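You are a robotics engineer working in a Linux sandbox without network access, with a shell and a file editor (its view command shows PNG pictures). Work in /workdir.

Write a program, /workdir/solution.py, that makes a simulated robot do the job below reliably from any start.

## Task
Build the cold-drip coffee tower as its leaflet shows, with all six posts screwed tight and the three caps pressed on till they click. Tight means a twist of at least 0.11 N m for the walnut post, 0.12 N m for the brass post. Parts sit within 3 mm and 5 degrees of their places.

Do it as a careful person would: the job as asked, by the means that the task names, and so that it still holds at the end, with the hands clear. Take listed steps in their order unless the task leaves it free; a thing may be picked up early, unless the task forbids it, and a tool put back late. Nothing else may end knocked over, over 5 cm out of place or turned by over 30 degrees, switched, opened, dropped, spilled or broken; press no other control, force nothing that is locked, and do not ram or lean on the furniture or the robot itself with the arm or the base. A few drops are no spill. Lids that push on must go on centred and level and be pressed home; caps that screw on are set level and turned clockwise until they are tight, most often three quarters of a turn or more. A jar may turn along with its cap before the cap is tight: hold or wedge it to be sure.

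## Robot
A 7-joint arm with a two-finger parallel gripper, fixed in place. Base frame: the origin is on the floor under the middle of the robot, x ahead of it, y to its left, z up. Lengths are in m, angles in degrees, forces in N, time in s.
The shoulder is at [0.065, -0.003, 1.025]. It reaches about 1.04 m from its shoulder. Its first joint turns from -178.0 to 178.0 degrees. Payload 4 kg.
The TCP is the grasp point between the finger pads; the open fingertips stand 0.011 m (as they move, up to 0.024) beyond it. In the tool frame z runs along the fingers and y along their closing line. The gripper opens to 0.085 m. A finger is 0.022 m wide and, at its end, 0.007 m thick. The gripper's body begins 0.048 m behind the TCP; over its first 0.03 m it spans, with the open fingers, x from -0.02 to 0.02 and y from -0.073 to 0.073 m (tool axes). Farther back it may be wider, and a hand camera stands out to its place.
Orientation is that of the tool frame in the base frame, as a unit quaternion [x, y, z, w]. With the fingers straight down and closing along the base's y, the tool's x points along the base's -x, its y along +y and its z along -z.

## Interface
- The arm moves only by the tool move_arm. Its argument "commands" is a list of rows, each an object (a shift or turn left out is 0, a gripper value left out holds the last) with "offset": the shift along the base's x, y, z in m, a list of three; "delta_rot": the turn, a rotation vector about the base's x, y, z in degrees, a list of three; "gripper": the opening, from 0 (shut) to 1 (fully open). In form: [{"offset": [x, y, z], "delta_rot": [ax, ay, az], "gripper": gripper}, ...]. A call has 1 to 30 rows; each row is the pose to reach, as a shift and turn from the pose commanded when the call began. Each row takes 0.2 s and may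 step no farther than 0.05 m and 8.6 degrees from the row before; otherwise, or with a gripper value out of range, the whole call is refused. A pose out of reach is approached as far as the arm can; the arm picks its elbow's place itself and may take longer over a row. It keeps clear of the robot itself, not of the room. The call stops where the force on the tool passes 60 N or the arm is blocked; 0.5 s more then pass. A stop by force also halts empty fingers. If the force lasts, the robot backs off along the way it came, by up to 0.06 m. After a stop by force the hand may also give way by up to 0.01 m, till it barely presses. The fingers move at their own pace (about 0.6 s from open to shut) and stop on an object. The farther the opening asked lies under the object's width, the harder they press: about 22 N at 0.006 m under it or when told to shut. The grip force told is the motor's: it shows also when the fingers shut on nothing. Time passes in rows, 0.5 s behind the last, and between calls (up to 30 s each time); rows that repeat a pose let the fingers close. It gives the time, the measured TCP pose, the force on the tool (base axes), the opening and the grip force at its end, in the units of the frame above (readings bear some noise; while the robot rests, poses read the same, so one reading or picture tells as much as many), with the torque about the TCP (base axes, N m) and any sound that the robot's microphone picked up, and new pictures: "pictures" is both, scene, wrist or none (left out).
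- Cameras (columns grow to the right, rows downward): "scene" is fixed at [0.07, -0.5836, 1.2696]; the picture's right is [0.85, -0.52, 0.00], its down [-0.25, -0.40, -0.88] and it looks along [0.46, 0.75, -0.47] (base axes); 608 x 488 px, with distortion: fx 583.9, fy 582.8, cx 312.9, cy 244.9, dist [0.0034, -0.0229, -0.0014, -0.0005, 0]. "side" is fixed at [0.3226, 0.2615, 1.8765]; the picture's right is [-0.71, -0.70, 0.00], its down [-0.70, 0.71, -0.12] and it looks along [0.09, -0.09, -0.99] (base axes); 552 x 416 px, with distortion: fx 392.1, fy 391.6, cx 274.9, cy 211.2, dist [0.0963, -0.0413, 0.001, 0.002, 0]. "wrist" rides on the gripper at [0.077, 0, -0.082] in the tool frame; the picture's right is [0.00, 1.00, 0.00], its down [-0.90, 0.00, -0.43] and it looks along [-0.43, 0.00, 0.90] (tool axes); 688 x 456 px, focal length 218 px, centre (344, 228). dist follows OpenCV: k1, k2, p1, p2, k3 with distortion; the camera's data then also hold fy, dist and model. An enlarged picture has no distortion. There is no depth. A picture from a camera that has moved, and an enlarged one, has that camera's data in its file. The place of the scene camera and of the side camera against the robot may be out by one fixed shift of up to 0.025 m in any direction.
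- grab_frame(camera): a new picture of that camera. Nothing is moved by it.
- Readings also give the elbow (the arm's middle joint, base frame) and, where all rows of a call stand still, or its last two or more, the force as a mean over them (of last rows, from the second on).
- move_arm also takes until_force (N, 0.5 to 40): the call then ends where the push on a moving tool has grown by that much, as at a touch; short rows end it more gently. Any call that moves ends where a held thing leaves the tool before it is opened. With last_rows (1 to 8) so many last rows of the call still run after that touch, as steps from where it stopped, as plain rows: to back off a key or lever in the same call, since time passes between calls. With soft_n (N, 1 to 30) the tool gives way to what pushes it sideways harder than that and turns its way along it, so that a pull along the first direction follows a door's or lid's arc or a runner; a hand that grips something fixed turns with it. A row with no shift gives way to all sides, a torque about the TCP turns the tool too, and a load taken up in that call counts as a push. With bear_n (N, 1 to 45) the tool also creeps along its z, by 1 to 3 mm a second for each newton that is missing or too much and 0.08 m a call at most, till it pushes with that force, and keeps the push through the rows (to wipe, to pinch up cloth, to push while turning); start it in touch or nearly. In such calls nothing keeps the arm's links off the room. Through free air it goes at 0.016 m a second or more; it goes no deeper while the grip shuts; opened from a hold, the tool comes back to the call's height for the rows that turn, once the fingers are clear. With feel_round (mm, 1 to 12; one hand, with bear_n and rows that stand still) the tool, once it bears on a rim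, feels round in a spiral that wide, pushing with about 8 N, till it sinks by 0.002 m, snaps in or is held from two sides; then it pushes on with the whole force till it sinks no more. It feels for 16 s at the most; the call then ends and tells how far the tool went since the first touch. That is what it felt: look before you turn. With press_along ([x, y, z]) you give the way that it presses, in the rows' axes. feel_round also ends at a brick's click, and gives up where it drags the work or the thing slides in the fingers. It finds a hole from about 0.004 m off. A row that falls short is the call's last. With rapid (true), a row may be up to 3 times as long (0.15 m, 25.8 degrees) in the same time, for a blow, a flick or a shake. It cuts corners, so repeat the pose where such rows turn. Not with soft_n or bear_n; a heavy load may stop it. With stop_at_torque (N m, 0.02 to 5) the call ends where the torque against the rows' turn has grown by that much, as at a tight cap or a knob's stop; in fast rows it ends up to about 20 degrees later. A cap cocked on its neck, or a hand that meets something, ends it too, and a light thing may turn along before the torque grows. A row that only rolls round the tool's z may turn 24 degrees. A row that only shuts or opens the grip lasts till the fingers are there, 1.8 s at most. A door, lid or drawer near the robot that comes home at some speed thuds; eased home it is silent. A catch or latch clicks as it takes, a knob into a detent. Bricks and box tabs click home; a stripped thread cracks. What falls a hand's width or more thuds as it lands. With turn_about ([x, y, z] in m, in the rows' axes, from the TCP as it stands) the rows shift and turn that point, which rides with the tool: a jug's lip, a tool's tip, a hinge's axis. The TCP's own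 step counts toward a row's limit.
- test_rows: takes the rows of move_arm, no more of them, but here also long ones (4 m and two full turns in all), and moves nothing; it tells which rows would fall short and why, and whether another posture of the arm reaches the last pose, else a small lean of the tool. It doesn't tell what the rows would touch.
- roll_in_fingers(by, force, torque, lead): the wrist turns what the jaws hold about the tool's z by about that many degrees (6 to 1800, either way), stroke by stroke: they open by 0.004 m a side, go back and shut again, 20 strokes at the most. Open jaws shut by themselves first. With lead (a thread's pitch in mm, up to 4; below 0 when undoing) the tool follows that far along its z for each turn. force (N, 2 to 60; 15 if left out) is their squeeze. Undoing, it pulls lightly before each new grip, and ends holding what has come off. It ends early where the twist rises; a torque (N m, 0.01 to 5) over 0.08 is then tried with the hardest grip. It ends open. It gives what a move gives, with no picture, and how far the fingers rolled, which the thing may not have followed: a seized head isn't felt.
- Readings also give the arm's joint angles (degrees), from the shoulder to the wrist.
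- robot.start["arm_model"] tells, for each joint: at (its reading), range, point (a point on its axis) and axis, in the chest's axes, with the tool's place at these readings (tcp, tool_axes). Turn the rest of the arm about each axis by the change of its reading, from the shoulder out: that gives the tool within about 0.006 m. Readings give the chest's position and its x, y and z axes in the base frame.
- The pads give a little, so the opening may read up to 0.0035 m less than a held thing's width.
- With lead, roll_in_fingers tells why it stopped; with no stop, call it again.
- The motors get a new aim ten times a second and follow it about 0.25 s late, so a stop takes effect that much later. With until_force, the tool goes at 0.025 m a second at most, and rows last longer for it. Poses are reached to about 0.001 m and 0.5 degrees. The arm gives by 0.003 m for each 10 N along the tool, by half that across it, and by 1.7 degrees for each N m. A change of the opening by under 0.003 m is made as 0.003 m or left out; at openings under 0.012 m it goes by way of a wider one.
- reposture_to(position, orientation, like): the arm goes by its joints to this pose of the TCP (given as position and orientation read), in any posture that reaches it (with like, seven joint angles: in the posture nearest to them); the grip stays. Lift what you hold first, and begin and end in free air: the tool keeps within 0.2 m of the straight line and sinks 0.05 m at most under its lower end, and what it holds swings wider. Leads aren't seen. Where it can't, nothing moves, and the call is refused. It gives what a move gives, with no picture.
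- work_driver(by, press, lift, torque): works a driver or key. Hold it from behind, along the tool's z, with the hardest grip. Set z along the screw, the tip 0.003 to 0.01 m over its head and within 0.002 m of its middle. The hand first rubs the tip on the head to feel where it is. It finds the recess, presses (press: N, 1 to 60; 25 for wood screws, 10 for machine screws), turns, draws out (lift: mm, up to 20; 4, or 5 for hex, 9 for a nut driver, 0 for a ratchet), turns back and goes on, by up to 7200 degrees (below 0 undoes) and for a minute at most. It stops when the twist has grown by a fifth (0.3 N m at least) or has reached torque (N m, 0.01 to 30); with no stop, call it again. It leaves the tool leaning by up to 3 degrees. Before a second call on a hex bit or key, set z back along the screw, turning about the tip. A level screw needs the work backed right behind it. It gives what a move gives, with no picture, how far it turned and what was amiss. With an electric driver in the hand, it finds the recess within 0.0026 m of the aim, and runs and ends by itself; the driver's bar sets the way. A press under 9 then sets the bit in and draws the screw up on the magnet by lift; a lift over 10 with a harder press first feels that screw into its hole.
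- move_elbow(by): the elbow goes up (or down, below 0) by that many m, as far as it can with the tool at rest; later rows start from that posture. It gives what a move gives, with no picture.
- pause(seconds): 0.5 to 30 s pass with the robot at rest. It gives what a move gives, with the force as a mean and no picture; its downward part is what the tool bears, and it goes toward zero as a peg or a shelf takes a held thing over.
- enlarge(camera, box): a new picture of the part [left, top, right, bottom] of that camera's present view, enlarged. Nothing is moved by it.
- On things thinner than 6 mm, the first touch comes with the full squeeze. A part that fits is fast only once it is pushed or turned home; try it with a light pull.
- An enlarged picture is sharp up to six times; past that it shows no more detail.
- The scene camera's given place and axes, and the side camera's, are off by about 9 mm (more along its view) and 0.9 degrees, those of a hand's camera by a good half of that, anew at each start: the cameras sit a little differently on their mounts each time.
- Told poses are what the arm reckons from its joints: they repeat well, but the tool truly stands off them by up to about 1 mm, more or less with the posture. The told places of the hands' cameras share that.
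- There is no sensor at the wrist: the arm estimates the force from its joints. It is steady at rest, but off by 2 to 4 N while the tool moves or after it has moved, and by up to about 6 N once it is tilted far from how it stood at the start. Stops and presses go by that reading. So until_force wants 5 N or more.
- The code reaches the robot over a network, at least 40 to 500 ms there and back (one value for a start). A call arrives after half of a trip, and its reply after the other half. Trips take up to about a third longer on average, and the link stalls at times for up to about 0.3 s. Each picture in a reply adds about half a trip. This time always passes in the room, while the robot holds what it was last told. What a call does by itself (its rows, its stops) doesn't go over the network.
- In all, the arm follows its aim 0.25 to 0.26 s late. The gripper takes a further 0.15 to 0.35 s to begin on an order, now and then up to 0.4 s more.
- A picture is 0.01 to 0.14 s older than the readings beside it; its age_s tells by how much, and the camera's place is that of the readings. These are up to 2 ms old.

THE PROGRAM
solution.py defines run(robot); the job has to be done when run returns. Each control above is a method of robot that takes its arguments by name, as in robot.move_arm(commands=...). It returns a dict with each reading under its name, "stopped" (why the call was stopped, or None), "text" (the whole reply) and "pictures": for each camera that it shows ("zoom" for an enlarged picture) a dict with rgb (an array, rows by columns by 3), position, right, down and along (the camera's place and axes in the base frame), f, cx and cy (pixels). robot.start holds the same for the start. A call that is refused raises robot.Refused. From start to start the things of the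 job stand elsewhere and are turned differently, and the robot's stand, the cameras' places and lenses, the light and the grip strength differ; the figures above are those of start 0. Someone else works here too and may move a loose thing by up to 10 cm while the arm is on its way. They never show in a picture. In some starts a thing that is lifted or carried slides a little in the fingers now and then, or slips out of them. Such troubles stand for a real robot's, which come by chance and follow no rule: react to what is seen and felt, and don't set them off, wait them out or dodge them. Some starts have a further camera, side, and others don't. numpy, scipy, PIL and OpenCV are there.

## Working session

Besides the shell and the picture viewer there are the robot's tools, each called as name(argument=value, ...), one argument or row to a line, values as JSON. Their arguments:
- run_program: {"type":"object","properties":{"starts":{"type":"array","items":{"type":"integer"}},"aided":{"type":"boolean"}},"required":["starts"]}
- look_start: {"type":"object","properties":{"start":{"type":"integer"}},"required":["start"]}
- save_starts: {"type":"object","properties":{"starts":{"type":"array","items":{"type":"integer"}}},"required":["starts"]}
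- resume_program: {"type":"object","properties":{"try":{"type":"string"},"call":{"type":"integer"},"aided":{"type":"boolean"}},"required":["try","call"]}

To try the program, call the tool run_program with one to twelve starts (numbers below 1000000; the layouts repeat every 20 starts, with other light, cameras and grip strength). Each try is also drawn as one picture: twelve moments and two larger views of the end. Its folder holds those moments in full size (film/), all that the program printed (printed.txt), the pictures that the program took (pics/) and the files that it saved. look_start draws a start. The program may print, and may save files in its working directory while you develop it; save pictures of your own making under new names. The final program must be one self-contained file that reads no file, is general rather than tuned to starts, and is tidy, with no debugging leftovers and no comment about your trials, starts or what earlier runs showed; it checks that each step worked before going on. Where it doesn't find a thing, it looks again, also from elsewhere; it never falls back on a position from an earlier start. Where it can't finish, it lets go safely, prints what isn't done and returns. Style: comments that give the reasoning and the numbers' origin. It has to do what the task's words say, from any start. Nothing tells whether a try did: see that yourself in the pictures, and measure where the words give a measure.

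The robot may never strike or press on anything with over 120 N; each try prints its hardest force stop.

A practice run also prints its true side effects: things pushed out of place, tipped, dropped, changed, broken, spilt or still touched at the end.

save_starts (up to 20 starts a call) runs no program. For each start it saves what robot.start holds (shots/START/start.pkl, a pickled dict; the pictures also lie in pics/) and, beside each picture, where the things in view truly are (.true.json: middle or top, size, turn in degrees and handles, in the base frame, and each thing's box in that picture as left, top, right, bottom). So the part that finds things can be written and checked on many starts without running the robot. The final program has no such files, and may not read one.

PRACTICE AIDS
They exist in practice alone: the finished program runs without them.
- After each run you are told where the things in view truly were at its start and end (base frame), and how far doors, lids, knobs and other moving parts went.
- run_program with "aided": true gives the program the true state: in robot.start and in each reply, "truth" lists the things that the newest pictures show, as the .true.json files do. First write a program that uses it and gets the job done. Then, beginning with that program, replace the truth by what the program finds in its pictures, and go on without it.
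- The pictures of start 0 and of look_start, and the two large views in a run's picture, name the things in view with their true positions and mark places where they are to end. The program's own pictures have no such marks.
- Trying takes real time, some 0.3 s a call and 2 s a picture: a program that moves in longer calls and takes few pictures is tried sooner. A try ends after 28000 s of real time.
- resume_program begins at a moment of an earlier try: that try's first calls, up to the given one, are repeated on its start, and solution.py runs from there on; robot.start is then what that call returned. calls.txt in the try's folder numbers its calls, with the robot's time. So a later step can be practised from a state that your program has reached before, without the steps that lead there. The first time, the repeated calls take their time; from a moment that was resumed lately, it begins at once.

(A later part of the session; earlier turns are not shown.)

```bash
cd /workdir; cat src/a_head.py src/b_shapes.py
```

```text
"""Build the cold-drip coffee tower that the leaflet shows.

Every part is a solid of revolution, so one tool serves for all seeing: a part's outline is
laid on the edges in the wrist camera's pictures.  That finds the parts, calibrates the camera,
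tells how a part sits in the fingers and checks each finished step.  Lengths are in m and angles
in degrees, but for the tables of shapes, which are in mm.
"""
import functools
import itertools

import cv2
import numpy as np
from scipy import ndimage
from scipy.spatial import KDTree
from scipy.spatial.transform import Rotation

MM = 1e-3
UP = np.array([0.0, 0.0, 1.0])
FLAT = np.array([1.0, 1.0, 0.0])


class Trouble(Exception):
    """A step did not work; its caller looks again and tries anew, or gives up."""


# ---------------------------------------------------------------------------- geometry

def norm(v):
    return np.linalg.norm(v, axis=-1)


def unit(v):
    v = np.asarray(v, float)
    return v / np.maximum(norm(v), 1e-12)[..., None]


def wrap(angle, period=360):
    return (angle + period / 2) % period - period / 2


def turn(vector):
    """The matrix of a rotation vector."""
    return Rotation.from_rotvec(vector, degrees=True).as_matrix()


def turn_of(matrix):
    """The rotation vector of a matrix."""
    return Rotation.from_matrix(matrix).as_rotvec(degrees=True)


def level(heading):
    """The level unit vector(s) of a heading."""
    a = np.radians(heading)
    return np.stack([np.cos(a), np.sin(a), 0 * a], -1)


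def heading_of(v):
    return np.degrees(np.arctan2(v[1], v[0]))


def angle_between(a, b):
    return np.degrees(np.arctan2(norm(np.cross(a, b)), a @ b))


def swing(a, b):
    """The rotation vector that takes direction a to b by the shortest way."""
    return unit(np.cross(a, b)) * angle_between(a, b)


# ---------------------------------------------------------------------------- the parts

class Shape:
    """A solid of revolution.  Its profile runs from the foot outwards, up and back to the axis
    in rows of radius, height and the paint of the face that begins there."""

    def __init__(self, name, profile, fallen=(), trio=None):
        self.name, self.trio, self.tilts = name, trio, (0, *fallen)
        self.profile = np.array([row[:2] for row in profile], float) * MM
        self.paints = [row[2] for row in profile[:-1]]
        self.steps = np.diff(self.profile, axis=0)
        self.radius, self.height = self.profile.max(0)
        self.size = np.hypot(2 * self.radius, self.height)
        # A rim shows where the profile bends sharply or the paint changes.
        way = unit(self.steps)
        self.rims = [i for i in range(len(way)) if self.profile[i, 0] > 0
                     and (i == 0 or way[i] @ way[i - 1] < 0.8 or self.paints[i] != self.paints[i - 1])]

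    def depth(self, tilt):
        """How far the lowest point lies under the middle at this tilt."""
        r, z = self.profile.T
        a = np.radians(tilt)
        return (r * np.sin(a) - (z - self.height / 2) * np.cos(a)).max()

    def hides(self, points, eye):
        """Which points the solid hides from the eye; both are in the solid's own frame."""
        ray = unit(eye - points)[:, None]
        p = points[:, None]
        (r0, z0), (dr, dz) = self.profile[:-1].T, self.steps.T
        # Each face is a cone, dz * r = dz * r0 + dr * (z - z0): a quadratic along the ray.
        offset, slope = dz * r0 + dr * (p[..., 2] - z0), dr * ray[..., 2]
        a = dz ** 2 * (ray[..., :2] ** 2).sum(-1) - slope ** 2 + 1e-18
        b = dz ** 2 * (p * ray)[..., :2].sum(-1) - offset * slope
        c = dz ** 2 * (p[..., :2] ** 2).sum(-1) - offset ** 2
        square = np.where(dz == 0, 0, b * b - a * c)
        hidden = np.zeros(len(points), bool)
        for sign in (-1, 1):
            t = (sign * np.sqrt(np.abs(square)) - b) / a
            hit = p + t[..., None] * ray
            along = ((norm(hit[..., :2]) - r0) * dr + (hit[..., 2] - z0) * dz) / (dr ** 2 + dz ** 2)
            hidden |= ((square >= 0) & (t > 0.5 * MM) & (along > 0) & (along < 1)
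                       & ((offset + slope * t) * dz >= 0)).any(1)
        return hidden

    def outline(self, eye, spacing):
        """Points and tangents of the rims and silhouettes for an eye in the solid's frame."""
        points, tangents = [], []
        for r, z in self.profile[self.rims]:
            count = max(10, int(2 * np.pi * r / spacing))
            around = np.arange(count) * 360 / count
            points.append(r * level(around) + z * UP)
            tangents.append(level(around + 90))
        bearing, last = heading_of(eye), None
        for i, ((r, z), (dr, dz)) in enumerate(zip(self.profile, self.steps)):
            if dz < 0:
                continue
            # The face looks at the eye up to this angle either side of the eye's bearing.
            cosine = (r * dz + dr * (eye[2] - z)) / (dz * norm(eye[:2]) + 1e-12)
            edge = np.degrees(np.arccos(np.clip(cosine, -1, 1)))
            for side in (-1, 1):
                if 0 < edge < 180:
                    count = max(1, int(np.hypot(dr, dz) / spacing))
                    share = (np.arange(count)[:, None] + 0.5) / count
                    out = level(bearing + side * edge)
                    points.append(r * out + z * UP + share * (dr * out + dz * UP))
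                    tangents.append(np.tile(unit(dr * out + dz * UP), (count, 1)))
                if last is not None and i not in self.rims:     # a dome: on along the soft rim
                    count = int(np.radians(abs(edge - last)) * r / spacing)
                    around = bearing + side * np.linspace(last, edge, count + 2)[1:-1]
                    points.append(r * level(around) + z * UP)
                    tangents.append(level(around + 90))
            last = edge
        return np.concatenate(points), np.concatenate(tangents)

    @functools.cache
    def skin(self, spacing):
        """Points spread over the faces, with their outward normals and paints."""
        points, normals, paints = [], [], []
        for (r, z), (dr, dz), paint in zip(self.profile, self.steps, self.paints):
            rings = max(1, round(np.hypot(dr, dz) / spacing))
            for share in (np.arange(rings) + 0.5) / rings:
                count = max(5, round(2 * np.pi * (r + share * dr) / spacing))
                out = level((np.arange(count) + share * rings / 2) * 360 / count)
                points.append((r + share * dr) * out + (z + share * dz) * UP)
                normals.append(unit(dz * out - dr * UP))
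                paints += [paint] * count
        return np.concatenate(points), np.concatenate(normals), np.array(paints)


# The parts' sizes, measured in calibrated close-up pictures.  "fallen" are the tilts at which a
# profile lies firmly on a flat top; "trio" stands three times on the circle of the posts.
POST_CIRCLE = 61 * MM
STUD = Shape("stud", [(3.5, 22, "brass"), (3.5, 34, "brass"), (0, 34)])
HOLE = Shape("hole", [(4.8, 10, None), (0, 10)])
BASE = Shape("base", [(0, 0, "wood"), (84.8, 0, "wood"), (84.8, 19.5, "wood"), (83.6, 22, "wood"),
                      (33.7, 22, "brass"), (33.7, 26, "brass"), (29.7, 26, "brass"),
                      (29.7, 22, "wood"), (0, 22)], trio=STUD)
SHELF = Shape("shelf", [(26.05, 0, "wood"), (76.8, 0, "wood"), (76.8, 10, "wood"),
                        (26.05, 10, "wood"), (26.05, 0)], trio=HOLE)
BEAKER = Shape("beaker", [(0, 0, "glass"), (29, 0, "glass"), (29, 30, "blue"), (29, 43.5, "glass"),
                          (29, 70, "glass"), (25.9, 70, "glass"), (25.9, 5, "glass"), (0, 5)],
               fallen=(90, 180))
LID = Shape("beaker lid", [(10.8, 0, "blue"), (25, 0, "blue"), (25, 7, "blue"), (29, 7, "blue"),
                           (29, 17, "blue"), (10.8, 17, None), (10.8, 0)], fallen=(90, 180))
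CUP = Shape("filter cup", [(0, 0, "steel"), (24.9, 0, "steel"), (24.9, 26, "steel"),
                           (31, 26, "steel"), (31, 29, "steel"), (24.9, 29, "steel"),
                           (24.9, 70, "steel"), (22, 70, "steel"), (22, 5, "steel"), (0, 5)],
            fallen=(76, 98, 180))
SCREEN = Shape("drip screen", [(0, 0, "white"), (21.1, 0, "white"), (21.1, 4, "white"),
                               (5.9, 4, "white"), (5.9, 82.5, "white"), (0, 82.5)], fallen=(101,))
JAR = Shape("jar", [(0, 0, "brass"), (14, 0, "brass"), (14, 16, "amber"), (25, 29, "amber"),
                    (25, 40, "brass"), (31, 40, "brass"), (31, 43.5, "brass"), (27.9, 43.5, "amber"),
                    (27.9, 95, "amber"), (25.1, 95, "amber"), (25.1, 43.5, "amber"), (0, 43.5)],
            fallen=(67, 93, 180))
JAR_LID = Shape("jar lid", [(0, 0, "wood"), (24.5, 0, "wood"), (24.5, 7, "wood"), (28.9, 7, "wood"),
                            (28.9, 15, "wood"), (26.9, 17.2, "wood"), (8, 17.2, "brass"),
                            (8, 30, "brass"), (6, 32, "brass"), (0, 32)], fallen=(90, 146))
WALNUT_POST = Shape("walnut post", [(0, 0, "wood"), (11.7, 0, "wood"), (11.7, 108, "wood"),
                                    (3.5, 108, "brass"), (3.5, 130.5, "brass"), (0, 130.5)], fallen=(90,))
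BRASS_POST = Shape("brass post", [(0, 0, "brass"), (8.65, 0, "brass"), (8.65, 105, "brass"),
                                  (3.4, 105, "brass"), (3.4, 123, "brass"), (0, 123)], fallen=(90,))
CAP = Shape("cap", [(0, 12, "black"), (4.2, 12, "black"), (4.2, 0, "black"), (9.35, 0, "black"),
                    (9.35, 12, "black"), (8.6, 15.5, "black"), (6.6, 18.3, "black"),
                    (3.6, 20, "black"), (0, 20)], fallen=(90, 180))


class Thing:
    """A shape at a pose: the middle of its foot, and its axes (z runs from foot to top)."""

    def __init__(self, shape, foot, axes=np.eye(3)):
        self.shape, self.foot, self.axes = shape, np.array(foot, float), np.array(axes)

    @classmethod
    def resting(cls, shape, spot, tilt=0, heading=0):
        """The shape on a flat top, its middle over the spot and its top end towards the heading."""
        axes = turn(UP * heading) @ turn([0, tilt, 0])
        return cls(shape, spot + UP * shape.depth(tilt) - axes[:, 2] * shape.height / 2, axes)

    @property
    def axis(self):
        return self.axes[:, 2]

    @property
    def middle(self):
        return self.foot + self.axis * self.shape.height / 2

    @property
    def tilt(self):
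        return angle_between(self.axis, UP)

    @property
    def bottom(self):
        return self.middle[2] - self.shape.depth(self.tilt)

    def shifted(self, shift=0.0):
        return Thing(self.shape, self.foot + shift, self.axes)

    def rolled(self, angle):
        return Thing(self.shape, self.foot, self.axes @ turn(UP * angle))

    def skin(self):
        """Points on the surface, closer together than a finger is thick."""
        return np.concatenate([piece.world(piece.shape.skin(4 * MM)[0]) for piece in self.pieces()])

    def local(self, points):
        return (points - self.foot) @ self.axes

    def world(self, points):
        return self.foot + points @ self.axes.T

    def move(self, shift, rotation, about=None):
        """Turn the thing about a point (its middle, if none is given) and shift it."""
        about = self.middle if about is None else about
        self.foot = about + turn(rotation) @ (self.foot - about) + shift
        self.axes = turn(rotation) @ self.axes

    def pieces(self):
        """The thing itself and its three studs or holes."""
        places = self.world(POST_CIRCLE * level(np.arange(3) * 120)) if self.shape.trio else []
        return [self] + [Thing(self.shape.trio, place, self.axes) for place in places]

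    def distance(self, points):
        """How far points are from the thing, taken as solid (negative inside)."""
        q = self.local(points)
        r, z = norm(q[..., :2])[..., None], q[..., 2:]
        (r0, z0), (dr, dz) = self.shape.profile[:-1].T, self.shape.steps.T
        out, along = r - np.maximum(r0, r0 + dr), np.abs(z - z0 - dz / 2) - dz / 2
        each = np.hypot(np.maximum(out, 0), np.maximum(along, 0)) + np.minimum(np.maximum(out, along), 0)
        return each[..., dz > 0].min(-1)

    def hides(self, points, eye):
        hidden = np.zeros(len(points), bool)
        near = norm(np.cross(self.middle - eye, unit(points - eye))) < self.shape.size / 2
        if near.any():
            hidden[near] = self.shape.hides(self.local(points[near]), self.local(eye))
        return hidden


class Tower:
    """The base and all that is built on it, which moves as one."""

    shape = BASE

    def __init__(self):
        self.parts = []

    @property
    def middle(self):
        return self.parts[0].middle

    def pieces(self):
        """What tells the tower's place; the screen does not, since it may lean in its cup."""
        return [piece for part in self.parts if part.shape is not SCREEN for piece in part.pieces()]

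    def move(self, shift, rotation):
        about = self.middle
        for part in self.parts:
            part.move(shift, rotation, about)

    def hides(self, points, eye):
        return np.any([part.hides(points, eye) for part in self.parts], 0)
```

```bash
cd /workdir; cat src/c_see.py
```

```text
# ---------------------------------------------------------------------------- seeing

# Each paint's log(red / green), log(green / blue) and log(green) against the table's wood, as
# middle and half-width of the range that it takes from shadow to highlight.
WOOD_COLOUR = np.array([120.0, 84.0, 64.0])
PAINTS = {"wood": ((0.31, 0.22, 0.0), (0.11, 0.14, 0.8)),
          "brass": ((0.24, 0.68, 0.2), (0.18, 0.3, 0.9)),
          "amber": ((0.3, 0.58, 0.55), (0.15, 0.28, 0.45)),
          "blue": ((-0.37, -0.43, 0.1), (0.22, 0.22, 0.8)),
          "glass": ((-0.04, -0.04, 0.85), (0.11, 0.09, 0.5)),
          "white": ((0.04, 0.01, 1.0), (0.1, 0.11, 0.45)),
          "steel": ((0.06, 0.01, -0.1), (0.11, 0.11, 0.75)),
          "black": ((0.04, -0.02, -0.6), (0.13, 0.12, 0.75)),
          "grey": ((0.02, 0.0, 0.5), (0.1, 0.12, 0.9))}


def edge_strength(slope, colour):
    """Wood grain changes by under 4 % a pixel and the parts' edges by more, in any light."""
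    contrast = (slope / (norm(colour) + 30)) ** 3
    return contrast / (contrast + 0.04 ** 3)


class Camera:
    """What has been learnt of the wrist camera: its shift and turn on the mount, in its own
    axes, and the gains that bring its colours to a common scale."""

    def __init__(self):
        self.shift, self.twist, self.gain = np.zeros(3), np.eye(3), np.ones(3)


class View:
    """One picture with its camera's pose."""

    def __init__(self, picture, camera, hand=None):
        self.camera, self.hand, self.rgb = camera, hand, picture["rgb"]
        # The told centre counts from the pixels' corner, numpy from their middle.
        self.focal, self.centre = picture["f"], np.array([picture["cx"], picture["cy"]]) - 0.5
        told = np.column_stack([picture[k] for k in ("right", "down", "along")])
        self.told_axes = Rotation.from_matrix(told).as_matrix()
        self.told_eye = np.array(picture["position"], float)
        self.smooth = cv2.GaussianBlur(self.rgb.astype(np.float32), (0, 0), 0.8)
        self.maps, self.before = {}, None       # `before` may be an earlier view from this place

    @property
    def eye(self):
        return self.told_eye + self.told_axes @ self.camera.shift

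    @property
    def axes(self):
        return self.told_axes @ self.camera.twist

    def project(self, points):
        q = (points - self.eye) @ self.axes
        return self.centre + self.focal * q[..., :2] / np.maximum(q[..., 2:], 0.01)

    def rays(self, pixels):
        return unit(np.c_[(pixels - self.centre) / self.focal, np.ones(len(pixels))] @ self.axes.T)

    def inside(self, pixels, border=3):
        height, width = self.rgb.shape[:2]
        u, v = pixels[..., 0], pixels[..., 1]
        return (u > border) & (u < width - 1 - border) & (v > border) & (v < height - 1 - border)

    def pixel_size(self, point):
        return max(0.01, (point - self.eye) @ self.axes[:, 2]) / self.focal

    def read(self, image, points, layer=...):
        """The image's values where the points show, and which of them are in the picture."""
        pixels = self.project(points)
        inside = self.inside(pixels)
        u, v = np.moveaxis((pixels + 0.5).astype(int) * inside[..., None], -1, 0)
        return image[v, u, layer], inside

    def paint_map(self, paint):
        """How like the paint each pixel is, from 0 to 1."""
        if paint not in self.maps:
            middle, half = PAINTS[paint]
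            own = np.log(WOOD_COLOUR[1] + 8) + middle[2] + np.array([middle[0], 0, -middle[1]])
            logs = np.log(self.smooth * self.camera.gain + 8)
            # A burnt-out channel may be as bright as the paint would have it.
            brighter = np.maximum((logs - own).max(-1, keepdims=True), 0)
            red, green, blue = np.moveaxis(np.where(self.smooth > 245, own + brighter, logs), -1, 0)
            colour = np.dstack([red - green, green - blue, green - np.log(WOOD_COLOUR[1] + 8)])
            self.maps[paint] = (1 / (1 + (((colour - middle) / half) ** 2).sum(-1) ** 3)).astype("f2")
        return self.maps[paint]

    def edge_map(self):
        """How strong an edge there is within a pixel or two, for eight directions of its normal."""
        if "edges" not in self.maps:
            dv, du = np.gradient(self.smooth, axis=(0, 1))
            steepest = np.hypot(norm(du), norm(dv)) + 1e-6
            layers = []
            for c, s, _ in level(np.arange(8) * 22.5).astype(np.float32):
                slope = norm(c * du + s * dv)
                layer = edge_strength(slope, self.smooth) * (slope / steepest) ** 8
                layers.append(cv2.GaussianBlur(cv2.dilate(layer, np.ones((2, 2))), (0, 0), 0.7))
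            self.maps["edges"] = np.dstack(layers).astype("f2")
        return self.maps["edges"]

    def change_map(self):
        """How clearly each pixel differs from the earlier view, from 0 to 1; 0.5 if there is none."""
        if "change" not in self.maps:
            change = np.full(self.rgb.shape[:2], 0.5)
            if self.before:
                # The two eyes are under a mm apart, so any likely distance serves to align them.
                pixels = np.moveaxis(np.indices(change.shape)[::-1], 0, -1)
                source = self.before.project(self.eye + 0.5 * self.rays(pixels.reshape(-1, 2)))
                earlier = cv2.remap(self.before.smooth, source.reshape(pixels.shape).astype(np.float32), None,
                                    cv2.INTER_LINEAR, borderMode=cv2.BORDER_REPLICATE)
                earlier *= np.median(self.smooth / (earlier + 1), (0, 1))
                difference = norm(cv2.GaussianBlur(self.smooth - earlier, (0, 0), 1))
                change = cv2.GaussianBlur(edge_strength(difference / 2, self.smooth), (0, 0), 1.5)
            self.maps["change"] = change.astype("f2")
        return self.maps["change"]

    def faces(self, thing, others, spacing):
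        """Points on the thing's visible faces, sorted by paint."""
        points, normals, paints = thing.shape.skin(spacing)
        points, normals = thing.world(points), normals @ thing.axes.T
        seen = (normals * unit(self.eye - points)).sum(1) > 0.3
        seen[seen] = self.sees(points[seen], [thing] + [o for o in others if o is not thing])
        return {paint: points[seen & (paints == paint)] for paint in PAINTS if paint in paints[seen]}

    def sees(self, points, blockers):
        seen = np.ones(len(points), bool)
        for blocker in blockers + ([self.hand] if self.hand else []):
            if seen.any():
                seen[seen] = ~blocker.hides(points[seen], self.eye)
        return seen

    def outline(self, thing, others, spacing):
        """The thing's visible edge points, and their normals in the picture."""
        points, tangents = [], []
        for piece in thing.pieces():
            p, t = piece.shape.outline(piece.local(self.eye), spacing)
            points.append(piece.world(p))
            tangents.append(t @ piece.axes.T)
        points, tangents = np.concatenate(points), np.concatenate(tangents)
        seen = self.sees(points, [thing] + [o for o in others if o is not thing])
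        points, tangents = points[seen], tangents[seen]
        way = unit(self.project(points + 0.1 * MM * tangents) - self.project(points))
        return points, way[:, ::-1] * [1, -1]

    def edges(self, points, normals, reach):
        """Offsets (pixels) and strengths (0 to 1) of the edges met along each normal."""
        steps = np.arange(-np.ceil(reach) - 1, np.ceil(reach) + 1.1, 0.5)
        line = self.project(points)[:, None] + steps[:, None] * normals[:, None]
        sideways = normals[:, None, ::-1] * [1, -1]
        colours = sum(cv2.remap(self.smooth, (line + k * sideways).astype(np.float32), None,
                                cv2.INTER_LINEAR, borderMode=cv2.BORDER_REPLICATE)
                      for k in (-1.5, 0, 1.5)) / 3
        slope = norm(colours[:, 2:] - colours[:, :-2])
        before, here, after = slope[:, :-2], slope[:, 1:-1], slope[:, 2:]
        offsets = steps[2:-2] + 0.25 * (before - after) / np.minimum(before - 2 * here + after, -1e-6)
        peaks = (here > before) & (here >= after) & self.inside(line[:, 2:-2])
        return np.where(peaks, offsets, 0), peaks * edge_strength(here, colours[:, 2:-2])


def freedom(shift, tilt=0.0, yaw=0.0, axes=np.eye(3)):
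    """How far a fit may be expected to move a thing: shifts (mm) along the axes, turns about
    the first two and about the third.  The columns are twists of one standard deviation."""
    spread = np.r_[np.ones(3) * shift * MM, np.radians(np.r_[np.ones(2) * tilt, yaw])]
    return np.kron(np.eye(2), axes) * spread


def fit(views, free, others=(), start=3.0, calibrate=False):
    """Move things, given as {thing: freedom}, till their outlines lie on the pictures' edges.

    Each outline point is drawn to the edges within a window that narrows from `start` (mm) to
    a pixel.  With `calibrate` the camera's mount is adjusted too.  Sizes count as 2 % unsure, or
    a tenth of a millimetre of blur would be read as a millimetre of distance."""
    others = list(free) + [o for o in others if o not in free]
    sizes = slice(6 * len(free), 7 * len(free))
    count = 7 * len(free) + 6
    mount = freedom(5, 0.6, 0.6) * calibrate                # as the robot's description tells
    total, window = np.zeros(count), start * MM
    for window in list(window / 1.6 ** np.arange(np.log(start / 0.3) / np.log(1.6))) + [0.3 * MM] * 2:
        terms = []
        for view in views:
            for i, (thing, give) in enumerate(free.items()):
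                pixel = view.pixel_size(thing.middle)
                points, normals = view.outline(thing, others, max(3 * pixel, thing.shape.size / 60))
                if not len(points):
                    continue
                width = max(0.8, window / pixel)
                # How many pixels a point moves along its normal for each m that it moves in space.
                q = (points - view.eye) @ view.axes
                rate = np.c_[normals, -(normals * q[:, :2]).sum(1) / q[:, 2]] * view.focal / q[:, 2:]
                world = rate @ view.axes.T
                rows = np.zeros((len(points), count))
                rows[:, 6 * i:6 * i + 6] = np.c_[world, np.cross(points - thing.middle, world)] @ give
                rows[:, sizes.start + i] = 0.02 * (world * (points - thing.middle)).sum(1) * (not calibrate)
                rows[:, -6:] = -np.c_[rate, np.cross(q, rate)] @ mount
                terms.append((rows, *view.edges(points, normals, 2.5 * width), width))
        step = np.zeros(count)
        for _ in range(6):
            matrix, vector = np.eye(count), -total
            for rows, offsets, strengths, width in terms:
                pull = strengths * np.exp(-0.5 * ((offsets - (rows @ step)[:, None]) / width) ** 2)
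                aim = (pull * offsets).sum(1) / (pull.sum(1) + 1e-9)
                # Neighbours err alike, so a point counts as if it were two windows unsure.
                weight = pull.sum(1) / (pull.sum(1) + 0.3) / (2 * width) ** 2
                matrix = matrix + rows.T @ (rows * weight[:, None])
                vector = vector + rows.T @ (weight * aim)
            step = np.linalg.solve(matrix, vector)
        step[sizes] = 0
        total += step
        for i, (thing, give) in enumerate(free.items()):
            twist = give @ step[6 * i:6 * i + 6]
            thing.move(twist[:3], np.degrees(twist[3:]))
        if calibrate:
            camera, twist = views[0].camera, mount @ step[-6:]
            camera.shift = camera.shift + camera.twist @ twist[:3]
            camera.twist = camera.twist @ turn(np.degrees(twist[3:]))


def edge_hits(views, thing, others):
    """How well each point of the thing's visible outline lies on an edge, from 0 to 1."""
    hits = [np.zeros(0)]
    for view in views:
        pixel = view.pixel_size(thing.middle)
        points, normals = view.outline(thing, list(others), 3 * pixel)
        if len(points):
            width = max(0.8, 0.4 * MM / pixel)
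            offsets, strengths = view.edges(points, normals, 2 * width)
            best = (strengths * np.exp(-0.5 * (offsets / width) ** 2)).max(1)
            hits.append(best[view.inside(view.project(points))])
    return np.concatenate(hits)


def edge_match(views, thing, others=()):
    """The share of the thing's visible outline that lies on edges."""
    hits = edge_hits(views, thing, others)
    return hits.sum() / (len(hits) + 5)


def blend(shares):
    """One figure for a thing's several paints; the paint that agrees least counts most."""
    return (np.mean(shares, 0) + np.min(shares, 0)) / 2


def paint_match(views, thing, others=()):
    """How well the thing's faces have their paints."""
    likeness = {}
    for view in views:
        for paint, points in view.faces(thing, others, thing.shape.size / 25).items():
            values, inside = view.read(view.paint_map(paint), points)
            likeness.setdefault(paint, []).extend(values[inside].astype(float))
    return blend([np.mean(values) for values in likeness.values() if len(values) >= 5] or [0])


def match(views, thing, others=()):
    """How well a thing explains the pictures, from 0 to 1."""
    return edge_match(views, thing, others) * np.sqrt(paint_match(views, thing, others))


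def novelty(views, thing, others=()):
    """The share of the thing's faces that looks different from the earlier views."""
    values = [values[inside] for view in views if view.before
              for points in view.faces(thing, others, thing.shape.size / 12).values()
              for values, inside in [view.read(view.change_map(), points)]]
    return sum(v.sum(dtype=float) for v in values) / (sum(map(len, values)) + 5)


def scan(views, model, spots):
    """A rough match of the model when it is shifted by each of many spots.

    Within a tile of 8 cm a thing looks much the same, so one template serves for a tile.  Only a
    spot's three best views count, since something may stand in the way in the others."""
    scores = np.zeros((len(views), len(spots)))
    tile_of = np.unique(np.floor(spots / 0.08) @ [1, 1e2, 1e4], return_inverse=True)[1]
    for tile, (row, view) in itertools.product(range(tile_of.max() + 1), enumerate(views)):
        index = np.flatnonzero(tile_of == tile)
        centre = spots[index].mean(0)
        thing = model.shifted(centre)
        if not view.inside(view.project(thing.middle), -20):
            continue
        shifts, shares = spots[index, None] - centre, [np.zeros(len(index))]
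        faces = view.faces(thing, [], model.shape.size / 8)
        for paint, points in faces.items():
            values, inside = view.read(view.paint_map(paint), points[::1 + len(points) // 8] + shifts)
            shares.append((values * inside).sum(1, float) / (inside.sum(1) + 0.1))
        paint = blend(shares[1:] or shares) * view.inside(view.project(thing.middle + shifts[:, 0]))
        likely = paint > 0.45
        if likely.any():
            points, normals = view.outline(thing, [], model.shape.size / 16)
            layers = np.round(np.degrees(np.arctan2(*normals.T[::-1])) / 22.5).astype(int) % 8
            values, inside = view.read(view.edge_map(), points + shifts[likely], layers)
            edges = (values * inside).sum(1, float) / (inside.sum(1) + 5)
            points = np.concatenate(list(faces.values()))
            change = view.read(view.change_map(), points[::1 + len(points) // 12] + shifts[likely])[0]
            scores[row, index[likely]] = edges * np.sqrt(paint[likely]) * (0.5 + change.mean(1, float))
    return np.sort(scores, 0)[-3:].mean(0)


def overlaps(thing, others):
    """Whether the thing reaches so far into one of the others that both cannot be true.  It may
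    well dip into the mouth of a hollow one."""
    core = thing.middle + 0.6 * (thing.world(thing.shape.skin(thing.shape.size / 6)[0]) - thing.middle)
    return any((other.distance(core) < 0).mean()
               > (0.5 if other.shape in (BEAKER, CUP, JAR, SHELF) and other.shape is not thing.shape else 0.15)
               for other in others if norm(other.middle - thing.middle) < (other.shape.size + thing.shape.size) / 2)


def resting_poses(shape, spot, tilts):
    """The shape over a spot at each tilt, in steps of heading that move its ends by 12 mm or less."""
    poses = []
    for tilt in tilts:
        count = max(8, int(np.pi * shape.size * np.sin(np.radians(tilt)) / 0.012)) if tilt % 180 else 1
        poses += [Thing.resting(shape, spot, tilt, heading) for heading in np.arange(count) * 360 / count]
    return poses


def any_poses(shape):
    """The shape with its middle at the origin, turned every way.  A shelf's two sides are alike."""
    tilts = range(0, 75, 12) if shape.trio else range(0, 181, 18 if shape.size > 0.05 else 45)
    return [pose.shifted(-pose.middle) for pose in resting_poses(shape, np.zeros(3), tilts)]


def settle(views, thing, others):
    """Fit a roughly placed thing; the result is its match, lessened where one view alone shows it."""
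    near = [view for view in views if view.inside(view.project(thing.middle))]
    if thing.shape.trio:
        fit(near, {thing: freedom(4)}, others, start=4)
        rest = [other for other in others if other is not thing]
        thing.axes = max((thing.rolled(yaw) for yaw in range(-60, 60, 3)),
                         key=lambda trial: edge_match(near, trial, rest)).axes
    fit(near, {thing: freedom(4, 6, 3, thing.axes)}, others, start=4)
    return match(near, thing, others) * (1 if len(near) >= min(2, len(views)) else 0.6)


def distinct(pairs, count, others):
    """The best few pairs of match and thing that can all be true together with the other things."""
    found = []
    for score, thing in sorted(pairs, key=lambda pair: -pair[0]):
        if len(found) < count and not overlaps(thing, list(others) + [t for _, t in found]):
            found.append((score, thing))
    return found


def search(views, models, count, spots, others):
    """Up to `count` things that are one of the models shifted by one of the spots, best first, as
    pairs of match and thing.  Something new is likelier to be the part that is missed."""
    rough = []
    for model in models:
        scores = scan(views, model, spots)
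        for _ in range(4 * count + 6):
            best = scores.argmax()
            rough.append((scores[best], model.shifted(spots[best])))
            scores[norm((spots - spots[best])[:, :2]) < model.shape.radius] = 0
    fine, starts = [], []
    for score, thing in sorted(rough, key=lambda pair: -pair[0]):
        if score < 0.08 or len(fine) > 2 * count + 2 * np.sqrt(len(models)):
            break
        # Three tries at one place are enough, or they would crowd out the other places.
        if sum(norm(start - thing.middle) < thing.shape.size / 3 for start in starts) < 3 + len(models) // 25:
            if not overlaps(thing, others):
                starts.append(thing.middle)
                fine.append((settle(views, thing, others) * (1 + novelty(views, thing, others) / 3), thing))
    return distinct(fine, count, others)


def find_board(views, table):
    """Points that cover the leaflet's board, which the hand has to keep off.

    Its print is the only rich pattern over the table, so the features that two views share
    at some height lie on one plane, the board's."""
    sift, points = cv2.SIFT_create(), [np.zeros((0, 3))]
    features = [sift.detectAndCompute(cv2.cvtColor(view.rgb, cv2.COLOR_RGB2GRAY), None) for view in views]
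    for (one, (keys1, looks1)), (two, (keys2, looks2)) in itertools.combinations(zip(views, features), 2):
        pairs = [best for best, second in cv2.BFMatcher().knnMatch(looks1, looks2, 2)
                 if best.distance < 0.7 * second.distance] if min(len(keys1), len(keys2)) > 1 else []
        if pairs:
            a = one.rays(np.array([keys1[m.queryIdx].pt for m in pairs]))
            b = two.rays(np.array([keys2[m.trainIdx].pt for m in pairs]))
            across, apart = np.cross(a, b), two.eye - one.eye
            crossing = one.eye + a * ((np.cross(apart, b) * across).sum(1) / norm(across) ** 2)[:, None]
            points.append(crossing[(np.abs(unit(across) @ apart) < 2 * MM) & (norm(across) > 0.1)])
    points = np.concatenate(points)
    points = points[(points[:, 2] > table + 0.035) & (points[:, 2] < table + 0.35) & (norm(points[:, :2]) < 1.2)]
    on_board, dice = np.zeros(len(points), bool), np.random.default_rng(0)
    for _ in range(500 if len(points) > 20 else 0):
        a, b, c = dice.choice(points, 3, replace=False)
        normal = unit(np.cross(b - a, c - a))
        if 0.01 < abs(normal[2]) < 0.8:
            on_board = max(on_board, np.abs((points - a) @ normal) < 4 * MM, key=np.sum)
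    if on_board.sum() < 20:
        return np.zeros((0, 3))
    centre = points[on_board].mean(0)
    normal = np.linalg.svd(points[on_board] - centre, full_matrices=False)[2][2]
    along = unit(np.cross(normal, UP))
    rise = np.cross(along, normal) / np.cross(along, normal)[2]
    # The print leaves a margin of up to 6 cm, and the board stands 0.27 m high.
    left, right = np.percentile((points[on_board] - centre) @ along, [2, 98]) + [-0.06, 0.06]
    return np.array([centre + s * along + (z - centre[2]) * rise for s in np.arange(left, right, 0.008)
                     for z in np.arange(table, table + 0.27, 0.008)])
```

```bash
cd /workdir; cat src/d_arm.py
```

```text
# ---------------------------------------------------------------------------- the arm

# From the robot's arm model: the shoulder, the lengths from shoulder to elbow, wrist and TCP, and
# the reach to the wrist with the elbow still bent by 20 degrees.
SHOULDER = np.array([0.06, 0.0, 1.025])
UPPER_ARM, FOREARM, HAND = 0.4208, 0.3143, 0.3095
REACH = 0.724
FULL_OPENING = 0.085


class Dropped(Trouble):
    """The held thing has left the fingers."""


def fingertip(opening):
    """How far the fingertips stand beyond the TCP: they swing on links of 57 mm."""
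    return 0.011 + 0.057 * (np.sqrt(1 - ((opening / 2 - 0.0051) / 0.057) ** 2) - 0.755)


def forearm_axes(wrist):
    """The forearm's axes with the elbow up; z points to the wrist and y is level."""
    way = wrist - SHOULDER
    span = np.clip(norm(way), 0.2, UPPER_ARM + FOREARM)
    droop = np.arccos(np.clip((span ** 2 + FOREARM ** 2 - UPPER_ARM ** 2) / (2 * span * FOREARM), -1, 1))
    from_upright = np.degrees(np.arctan2(norm(way[:2]), way[2]) + droop)
    return turn(UP * heading_of(way)) @ turn([0, from_upright, 0])


class Pose:
    """A pose of the tool."""

    def __init__(self, tcp, axes):
        self.tcp, self.axes = np.array(tcp, float), np.array(axes)

    @classmethod
    def pointing(cls, tcp, heading, lean=0):
        """Fingers down with the camera towards the heading; they lean that way by `lean`."""
        return cls(tcp, turn(UP * heading) @ turn([0, -lean, 0]) @ np.diag([1, -1, -1]))

    @classmethod
    def of_posture(cls, posture):
        bend = Rotation.from_euler("ZYZ", posture[3:] + [0, 0, 180], degrees=True).as_matrix()
        axes = forearm_axes(posture[:3]) @ bend
        return cls(posture[:3] + HAND * axes[:, 2], axes)

    @property
    def way(self):
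        return self.axes[:, 2]

    @property
    def wrist(self):
        return self.tcp - HAND * self.way

    def posture(self):
        """The wrist's place and its three joint angles, each 0 in the middle of its range."""
        m = forearm_axes(self.wrist).T @ self.axes
        angles = np.arctan2([m[1, 2], norm(m[:2, 2]), -m[2, 1]], [m[0, 2], m[2, 2], m[2, 0]])
        return np.r_[self.wrist, np.degrees(angles)]

    def reachable(self):
        """The wrist's joints end at 178, 120 and 175 degrees.  The arm is singular with the wrist
        straight or over the shoulder."""
        if norm(self.wrist - SHOULDER) > REACH or norm((self.wrist - SHOULDER) * FLAT) < 0.27:
            return False
        swivel, bend, roll = self.posture()[3:]
        return abs(swivel) < 110 and 20 < bend < 113 and abs(roll) < 155

    def within_reach(self):
        """The pose, leaning outwards as little as it takes to be reached."""
        pose, side = self, np.cross(unit((self.tcp - SHOULDER) * FLAT), UP)
        for lean in range(1, 60):
            if norm(pose.wrist - SHOULDER) <= REACH and pose.posture()[4] < 113:
                break
            pose = Pose(self.tcp, turn(side * lean) @ self.axes)
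        return pose

    def shifted(self, shift):
        return Pose(self.tcp + shift, self.axes)

    def turned(self, rotation, about):
        return Pose(about + turn(rotation) @ (self.tcp - about), turn(rotation) @ self.axes)

    def local(self, points):
        return (points - self.tcp) @ self.axes

    def holding(self, thing):
        """The thing in the tool's frame."""
        return Thing(thing.shape, self.local(thing.foot), self.axes.T @ thing.axes)

    def carrying(self, held):
        """A thing, given in the tool's frame, in the room."""
        return Thing(held.shape, self.tcp + self.axes @ held.foot, self.axes @ held.axes)

    @classmethod
    def putting(cls, held, goal):
        """The pose that brings a thing, given in the tool's frame, to the goal."""
        axes = goal.axes @ held.axes.T
        return cls(goal.foot - axes @ held.foot, axes)


@functools.cache
def hand_boxes(opening):
    """Middles and half sizes of boxes that hold the hand, the fingers' four first.  They were
    measured in pictures of the hand, in mm along the tool's axes."""
    h, t = opening / 2 / MM, fingertip(opening) / MM
    finger = [(-11, 11, h, h + 6.5, t - 38, t), (-8, 8, h, h + 13.5, t - 42, t - 6),
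              (-20, 20, h, h + 31, t - 62, t - 38), (-17, 17, h + 10, h / 2 + 52, -68, t - 58)]
    boxes = [box for x0, x1, y0, y1, z0, z1 in finger
             for box in ((x0, x1, y0, y1, z0, z1), (x0, x1, -y1, -y0, z0, z1))]
    boxes += [(-20, 20, -30, 30, -62, -50), (-20, 20, -69, 69, -102, -62),      # palm, knuckles
              (-56, 38, -22, 22, -150, -83), (-30, 30, -38, 38, -150, -100),    # body
              (38, 80, -45, 45, -185, -130), (58, 100, -24, 24, -130, -78)]     # cameras
    boxes = np.reshape(boxes, (-1, 3, 2)) * MM
    return boxes.mean(2), np.diff(boxes)[..., 0] / 2


class Hand:
    """The hand at a pose, as something that hides things and must not touch them."""

    def __init__(self, pose, opening):
        self.pose = pose
        self.middles, self.halves = hand_boxes(round(opening, 3))

    def hides(self, points, eye):
        start = self.pose.local(points)[:, None]
        ray = self.pose.local(eye) - start + 1e-9
        middles, halves = self.middles[:10], self.halves[:10]       # the rest is behind the camera
        ends = (middles - start) / ray + np.abs(halves / ray) * np.reshape([-1, 1], (2, 1, 1, 1))
        return (np.maximum(ends[0].max(-1), 0) < np.minimum(ends[1].min(-1), 1)).any(1)

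    def gaps(self, points, floor):
        """How far the fingers are from the points, and the rest of the arm from them and the floor."""
        q = self.pose.local(points)
        q = q[(np.abs(q - [0.02, 0, -0.07]) < [0.11, 0.1, 0.14]).all(1)]
        boxes = norm(np.maximum(np.abs(q[:, None] - self.middles) - self.halves, 0)).min(0, initial=0.03)
        lowest = self.pose.tcp[2] + self.middles @ self.pose.axes[2] - self.halves @ np.abs(self.pose.axes[2])
        gaps = list(np.minimum(boxes, lowest - floor)[4:])
        wrist = self.pose.wrist
        for end in (self.pose.tcp - 0.15 * self.pose.way, wrist - FOREARM * forearm_axes(wrist)[:, 2]):
            q = points[points[:, 2] > min(end[2], wrist[2]) - 0.08] - wrist
            q = q - np.clip(q @ (end - wrist) / norm(end - wrist) ** 2, 0, 1)[:, None] * (end - wrist)
            gaps.append(min(norm(q).min(initial=1), min(end[2], wrist[2]) - floor) - 0.048)
        return boxes[:4].min(), min(gaps)


def straight(start, end, step=0.04):
    """Poses along a straight line, within a row's limits of 50 mm and 8.6 degrees."""
    rotation = turn_of(end.axes @ start.axes.T)
    count = int(max(norm(end.tcp - start.tcp) / step, norm(rotation) / 8.3)) + 1
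    return [Pose(start.tcp + (end.tcp - start.tcp) * share, turn(rotation * share) @ start.axes)
            for share in np.arange(1, count + 1) / count]


def sweep(first, last):
    """Poses between two postures.  All are within reach and range if the two ends are."""
    for count in itertools.count(int(np.abs(last - first)[3:].max() / 10) + 1):
        poses = [Pose.of_posture(posture) for posture in np.linspace(first, last, count + 1)]
        if all(norm(b.tcp - a.tcp) < 0.033 and norm(turn_of(b.axes @ a.axes.T)) < 8.2
               for a, b in zip(poses, poses[1:])):
            return poses[1:]


def column(pose, height):
    """Poses from one pose straight up to a height, leaning outwards where the reach ends."""
    rise = max(0, height - pose.tcp[2])
    return [pose.shifted(UP * up).within_reach() for up in np.linspace(0, rise, int(np.ceil(rise / 0.03)) + 1)]


class Arm:
    """The robot's controls, with the pose that was last commanded, from which all rows count."""

    def __init__(self, robot):
        self.robot, self.state = robot, robot.start
        self.aim, self.readings, self.snaps = self.pose, 1, 0
        self.wide = robot.start["pictures"]["wrist"]
        self.lens = self.pose.local(self.wide["position"])
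        self.lens_axes = np.array([self.wide[k] for k in ("right", "down", "along")]) @ self.pose.axes

    @property
    def pose(self):
        return Pose(self.state["position"], Rotation.from_quat(self.state["orientation"]).as_matrix())

    @property
    def opening(self):
        return self.state["width"]

    def call(self, control, **arguments):
        """Use a control; the result tells why it stopped, if it did."""
        try:
            self.state = getattr(self.robot, control)(**arguments)
        except self.robot.Refused as refusal:
            raise Trouble(f"{control} was refused: {refusal}") from None
        stopped = self.state["stopped"]
        self.snaps += "snap" in str(self.state.get("heard"))
        if stopped or control != "move_arm" or "bear_n" in arguments:
            self.aim, self.readings = self.pose, 0
        if stopped and "left the tool" in stopped:
            raise Dropped("the part slipped out of the fingers")
        return stopped

    def follow(self, poses, opening=None, **options):
        """Go through the poses; the result tells why the arm stopped short, if it did."""
        for first in range(0, len(poses), 30):
            batch = poses[first:first + 30]
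            rows = [{"offset": (pose.tcp - self.aim.tcp).tolist(),
                     "delta_rot": turn_of(pose.axes @ self.aim.axes.T).tolist()} for pose in batch]
            if opening is not None:
                rows[0]["gripper"] = float(np.clip(opening / FULL_OPENING, 0, 1))
            self.aim = batch[-1]
            stopped = self.call("move_arm", commands=rows, **options)
            if stopped:
                return stopped
            if not options and norm(self.pose.tcp - self.aim.tcp) > 8 * MM:
                self.aim, self.readings = self.pose, 0
                raise Trouble("the arm fell short of its aim")
        return None

    def glide(self, poses, opening=None):
        """Go through poses in free air.  The arm comes to rest up to 0.5 mm off its command, by
        chance, so the mean of the misses since the last stop tells the command itself."""
        rows = [row for start, end in zip([self.aim] + poses, poses) for row in straight(start, end)]
        stopped = self.follow(rows, opening)
        if stopped:
            raise Trouble(f"the arm was stopped on its way: {stopped}")
        miss, twist = self.pose.tcp - self.aim.tcp, turn_of(self.pose.axes @ self.aim.axes.T)
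        self.readings = 1 if norm(miss) > 3 * MM else min(self.readings + 1, 6)
        self.aim = Pose(self.aim.tcp + miss / self.readings, turn(twist / self.readings) @ self.aim.axes)

    def grip(self, opening):
        self.follow([self.aim], opening)

    def touch(self, poses, force):
        """Go through the poses, but only till something pushes back; tells whether it did."""
        if self.follow(straight(self.aim, poses[0]) + poses[1:], until_force=force):
            return True
        # The arm gives by up to 1 mm for each newton, so it may be held back without a stop.
        held_back = norm(self.pose.tcp - self.aim.tcp) > 3 * MM
        if held_back:
            self.follow([self.pose])
        return held_back

    def posture(self, pose):
        """The posture of a pose near the present one; the last joint's reading settles the roll."""
        posture = pose.posture()
        roll = -self.state["joint angles"][6]
        posture[5] = roll + wrap(posture[5] - roll)
        return posture

    def reposture(self, pose):
        """Go to a pose by the joints, with the elbow up."""
        wrist, (swivel, bend, roll) = pose.wrist, pose.posture()[3:]
        elbow = wrist - FOREARM * forearm_axes(wrist)[:, 2]
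        joints = [heading_of(wrist - SHOULDER), angle_between(UP, elbow - SHOULDER), 0,
                  angle_between(elbow - SHOULDER, wrist - elbow), -swivel, bend, -roll]
        if self.call("reposture_to", position=pose.tcp.tolist(), like=[float(j) for j in joints],
                     orientation=Rotation.from_matrix(pose.axes).as_quat().tolist()):
            raise Trouble("the arm was stopped while it changed its posture")

    def raise_elbow(self):
        """Turning the tool swings the elbow out sideways; the plans count on it being up."""
        for _ in range(4):
            side = np.cross(unit((self.pose.wrist - SHOULDER) * FLAT), UP)
            if abs((self.state["elbow"] - SHOULDER) @ side) > 0.06:
                self.call("move_elbow", by=0.2)

    def picture(self, box, camera):
        reply = self.robot.enlarge(camera="wrist", box=[int(edge) for edge in box])
        return View(reply["pictures"]["zoom"], camera, Hand(self.pose, self.opening))

    def close_up(self, points, camera):
        """A picture enlarged as far as it still holds the points, six times at most."""
        q = (self.pose.local(points) - self.lens) @ self.lens_axes.T
        size = np.array(self.wide["rgb"].shape[1::-1])
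        pixels = [self.wide["cx"], self.wide["cy"]] + self.wide["f"] * q[:, :2] / np.maximum(q[:, 2:], 0.02)
        low, high = np.clip([pixels.min(0), pixels.max(0)], 0, size)
        half = size / 2 * np.clip(((high - low + 24) / size).max(), 1 / 6, 1)
        centre = np.clip((low + high) / 2, half, size - half)
        return self.picture(np.r_[centre - half, centre + half], camera)
```

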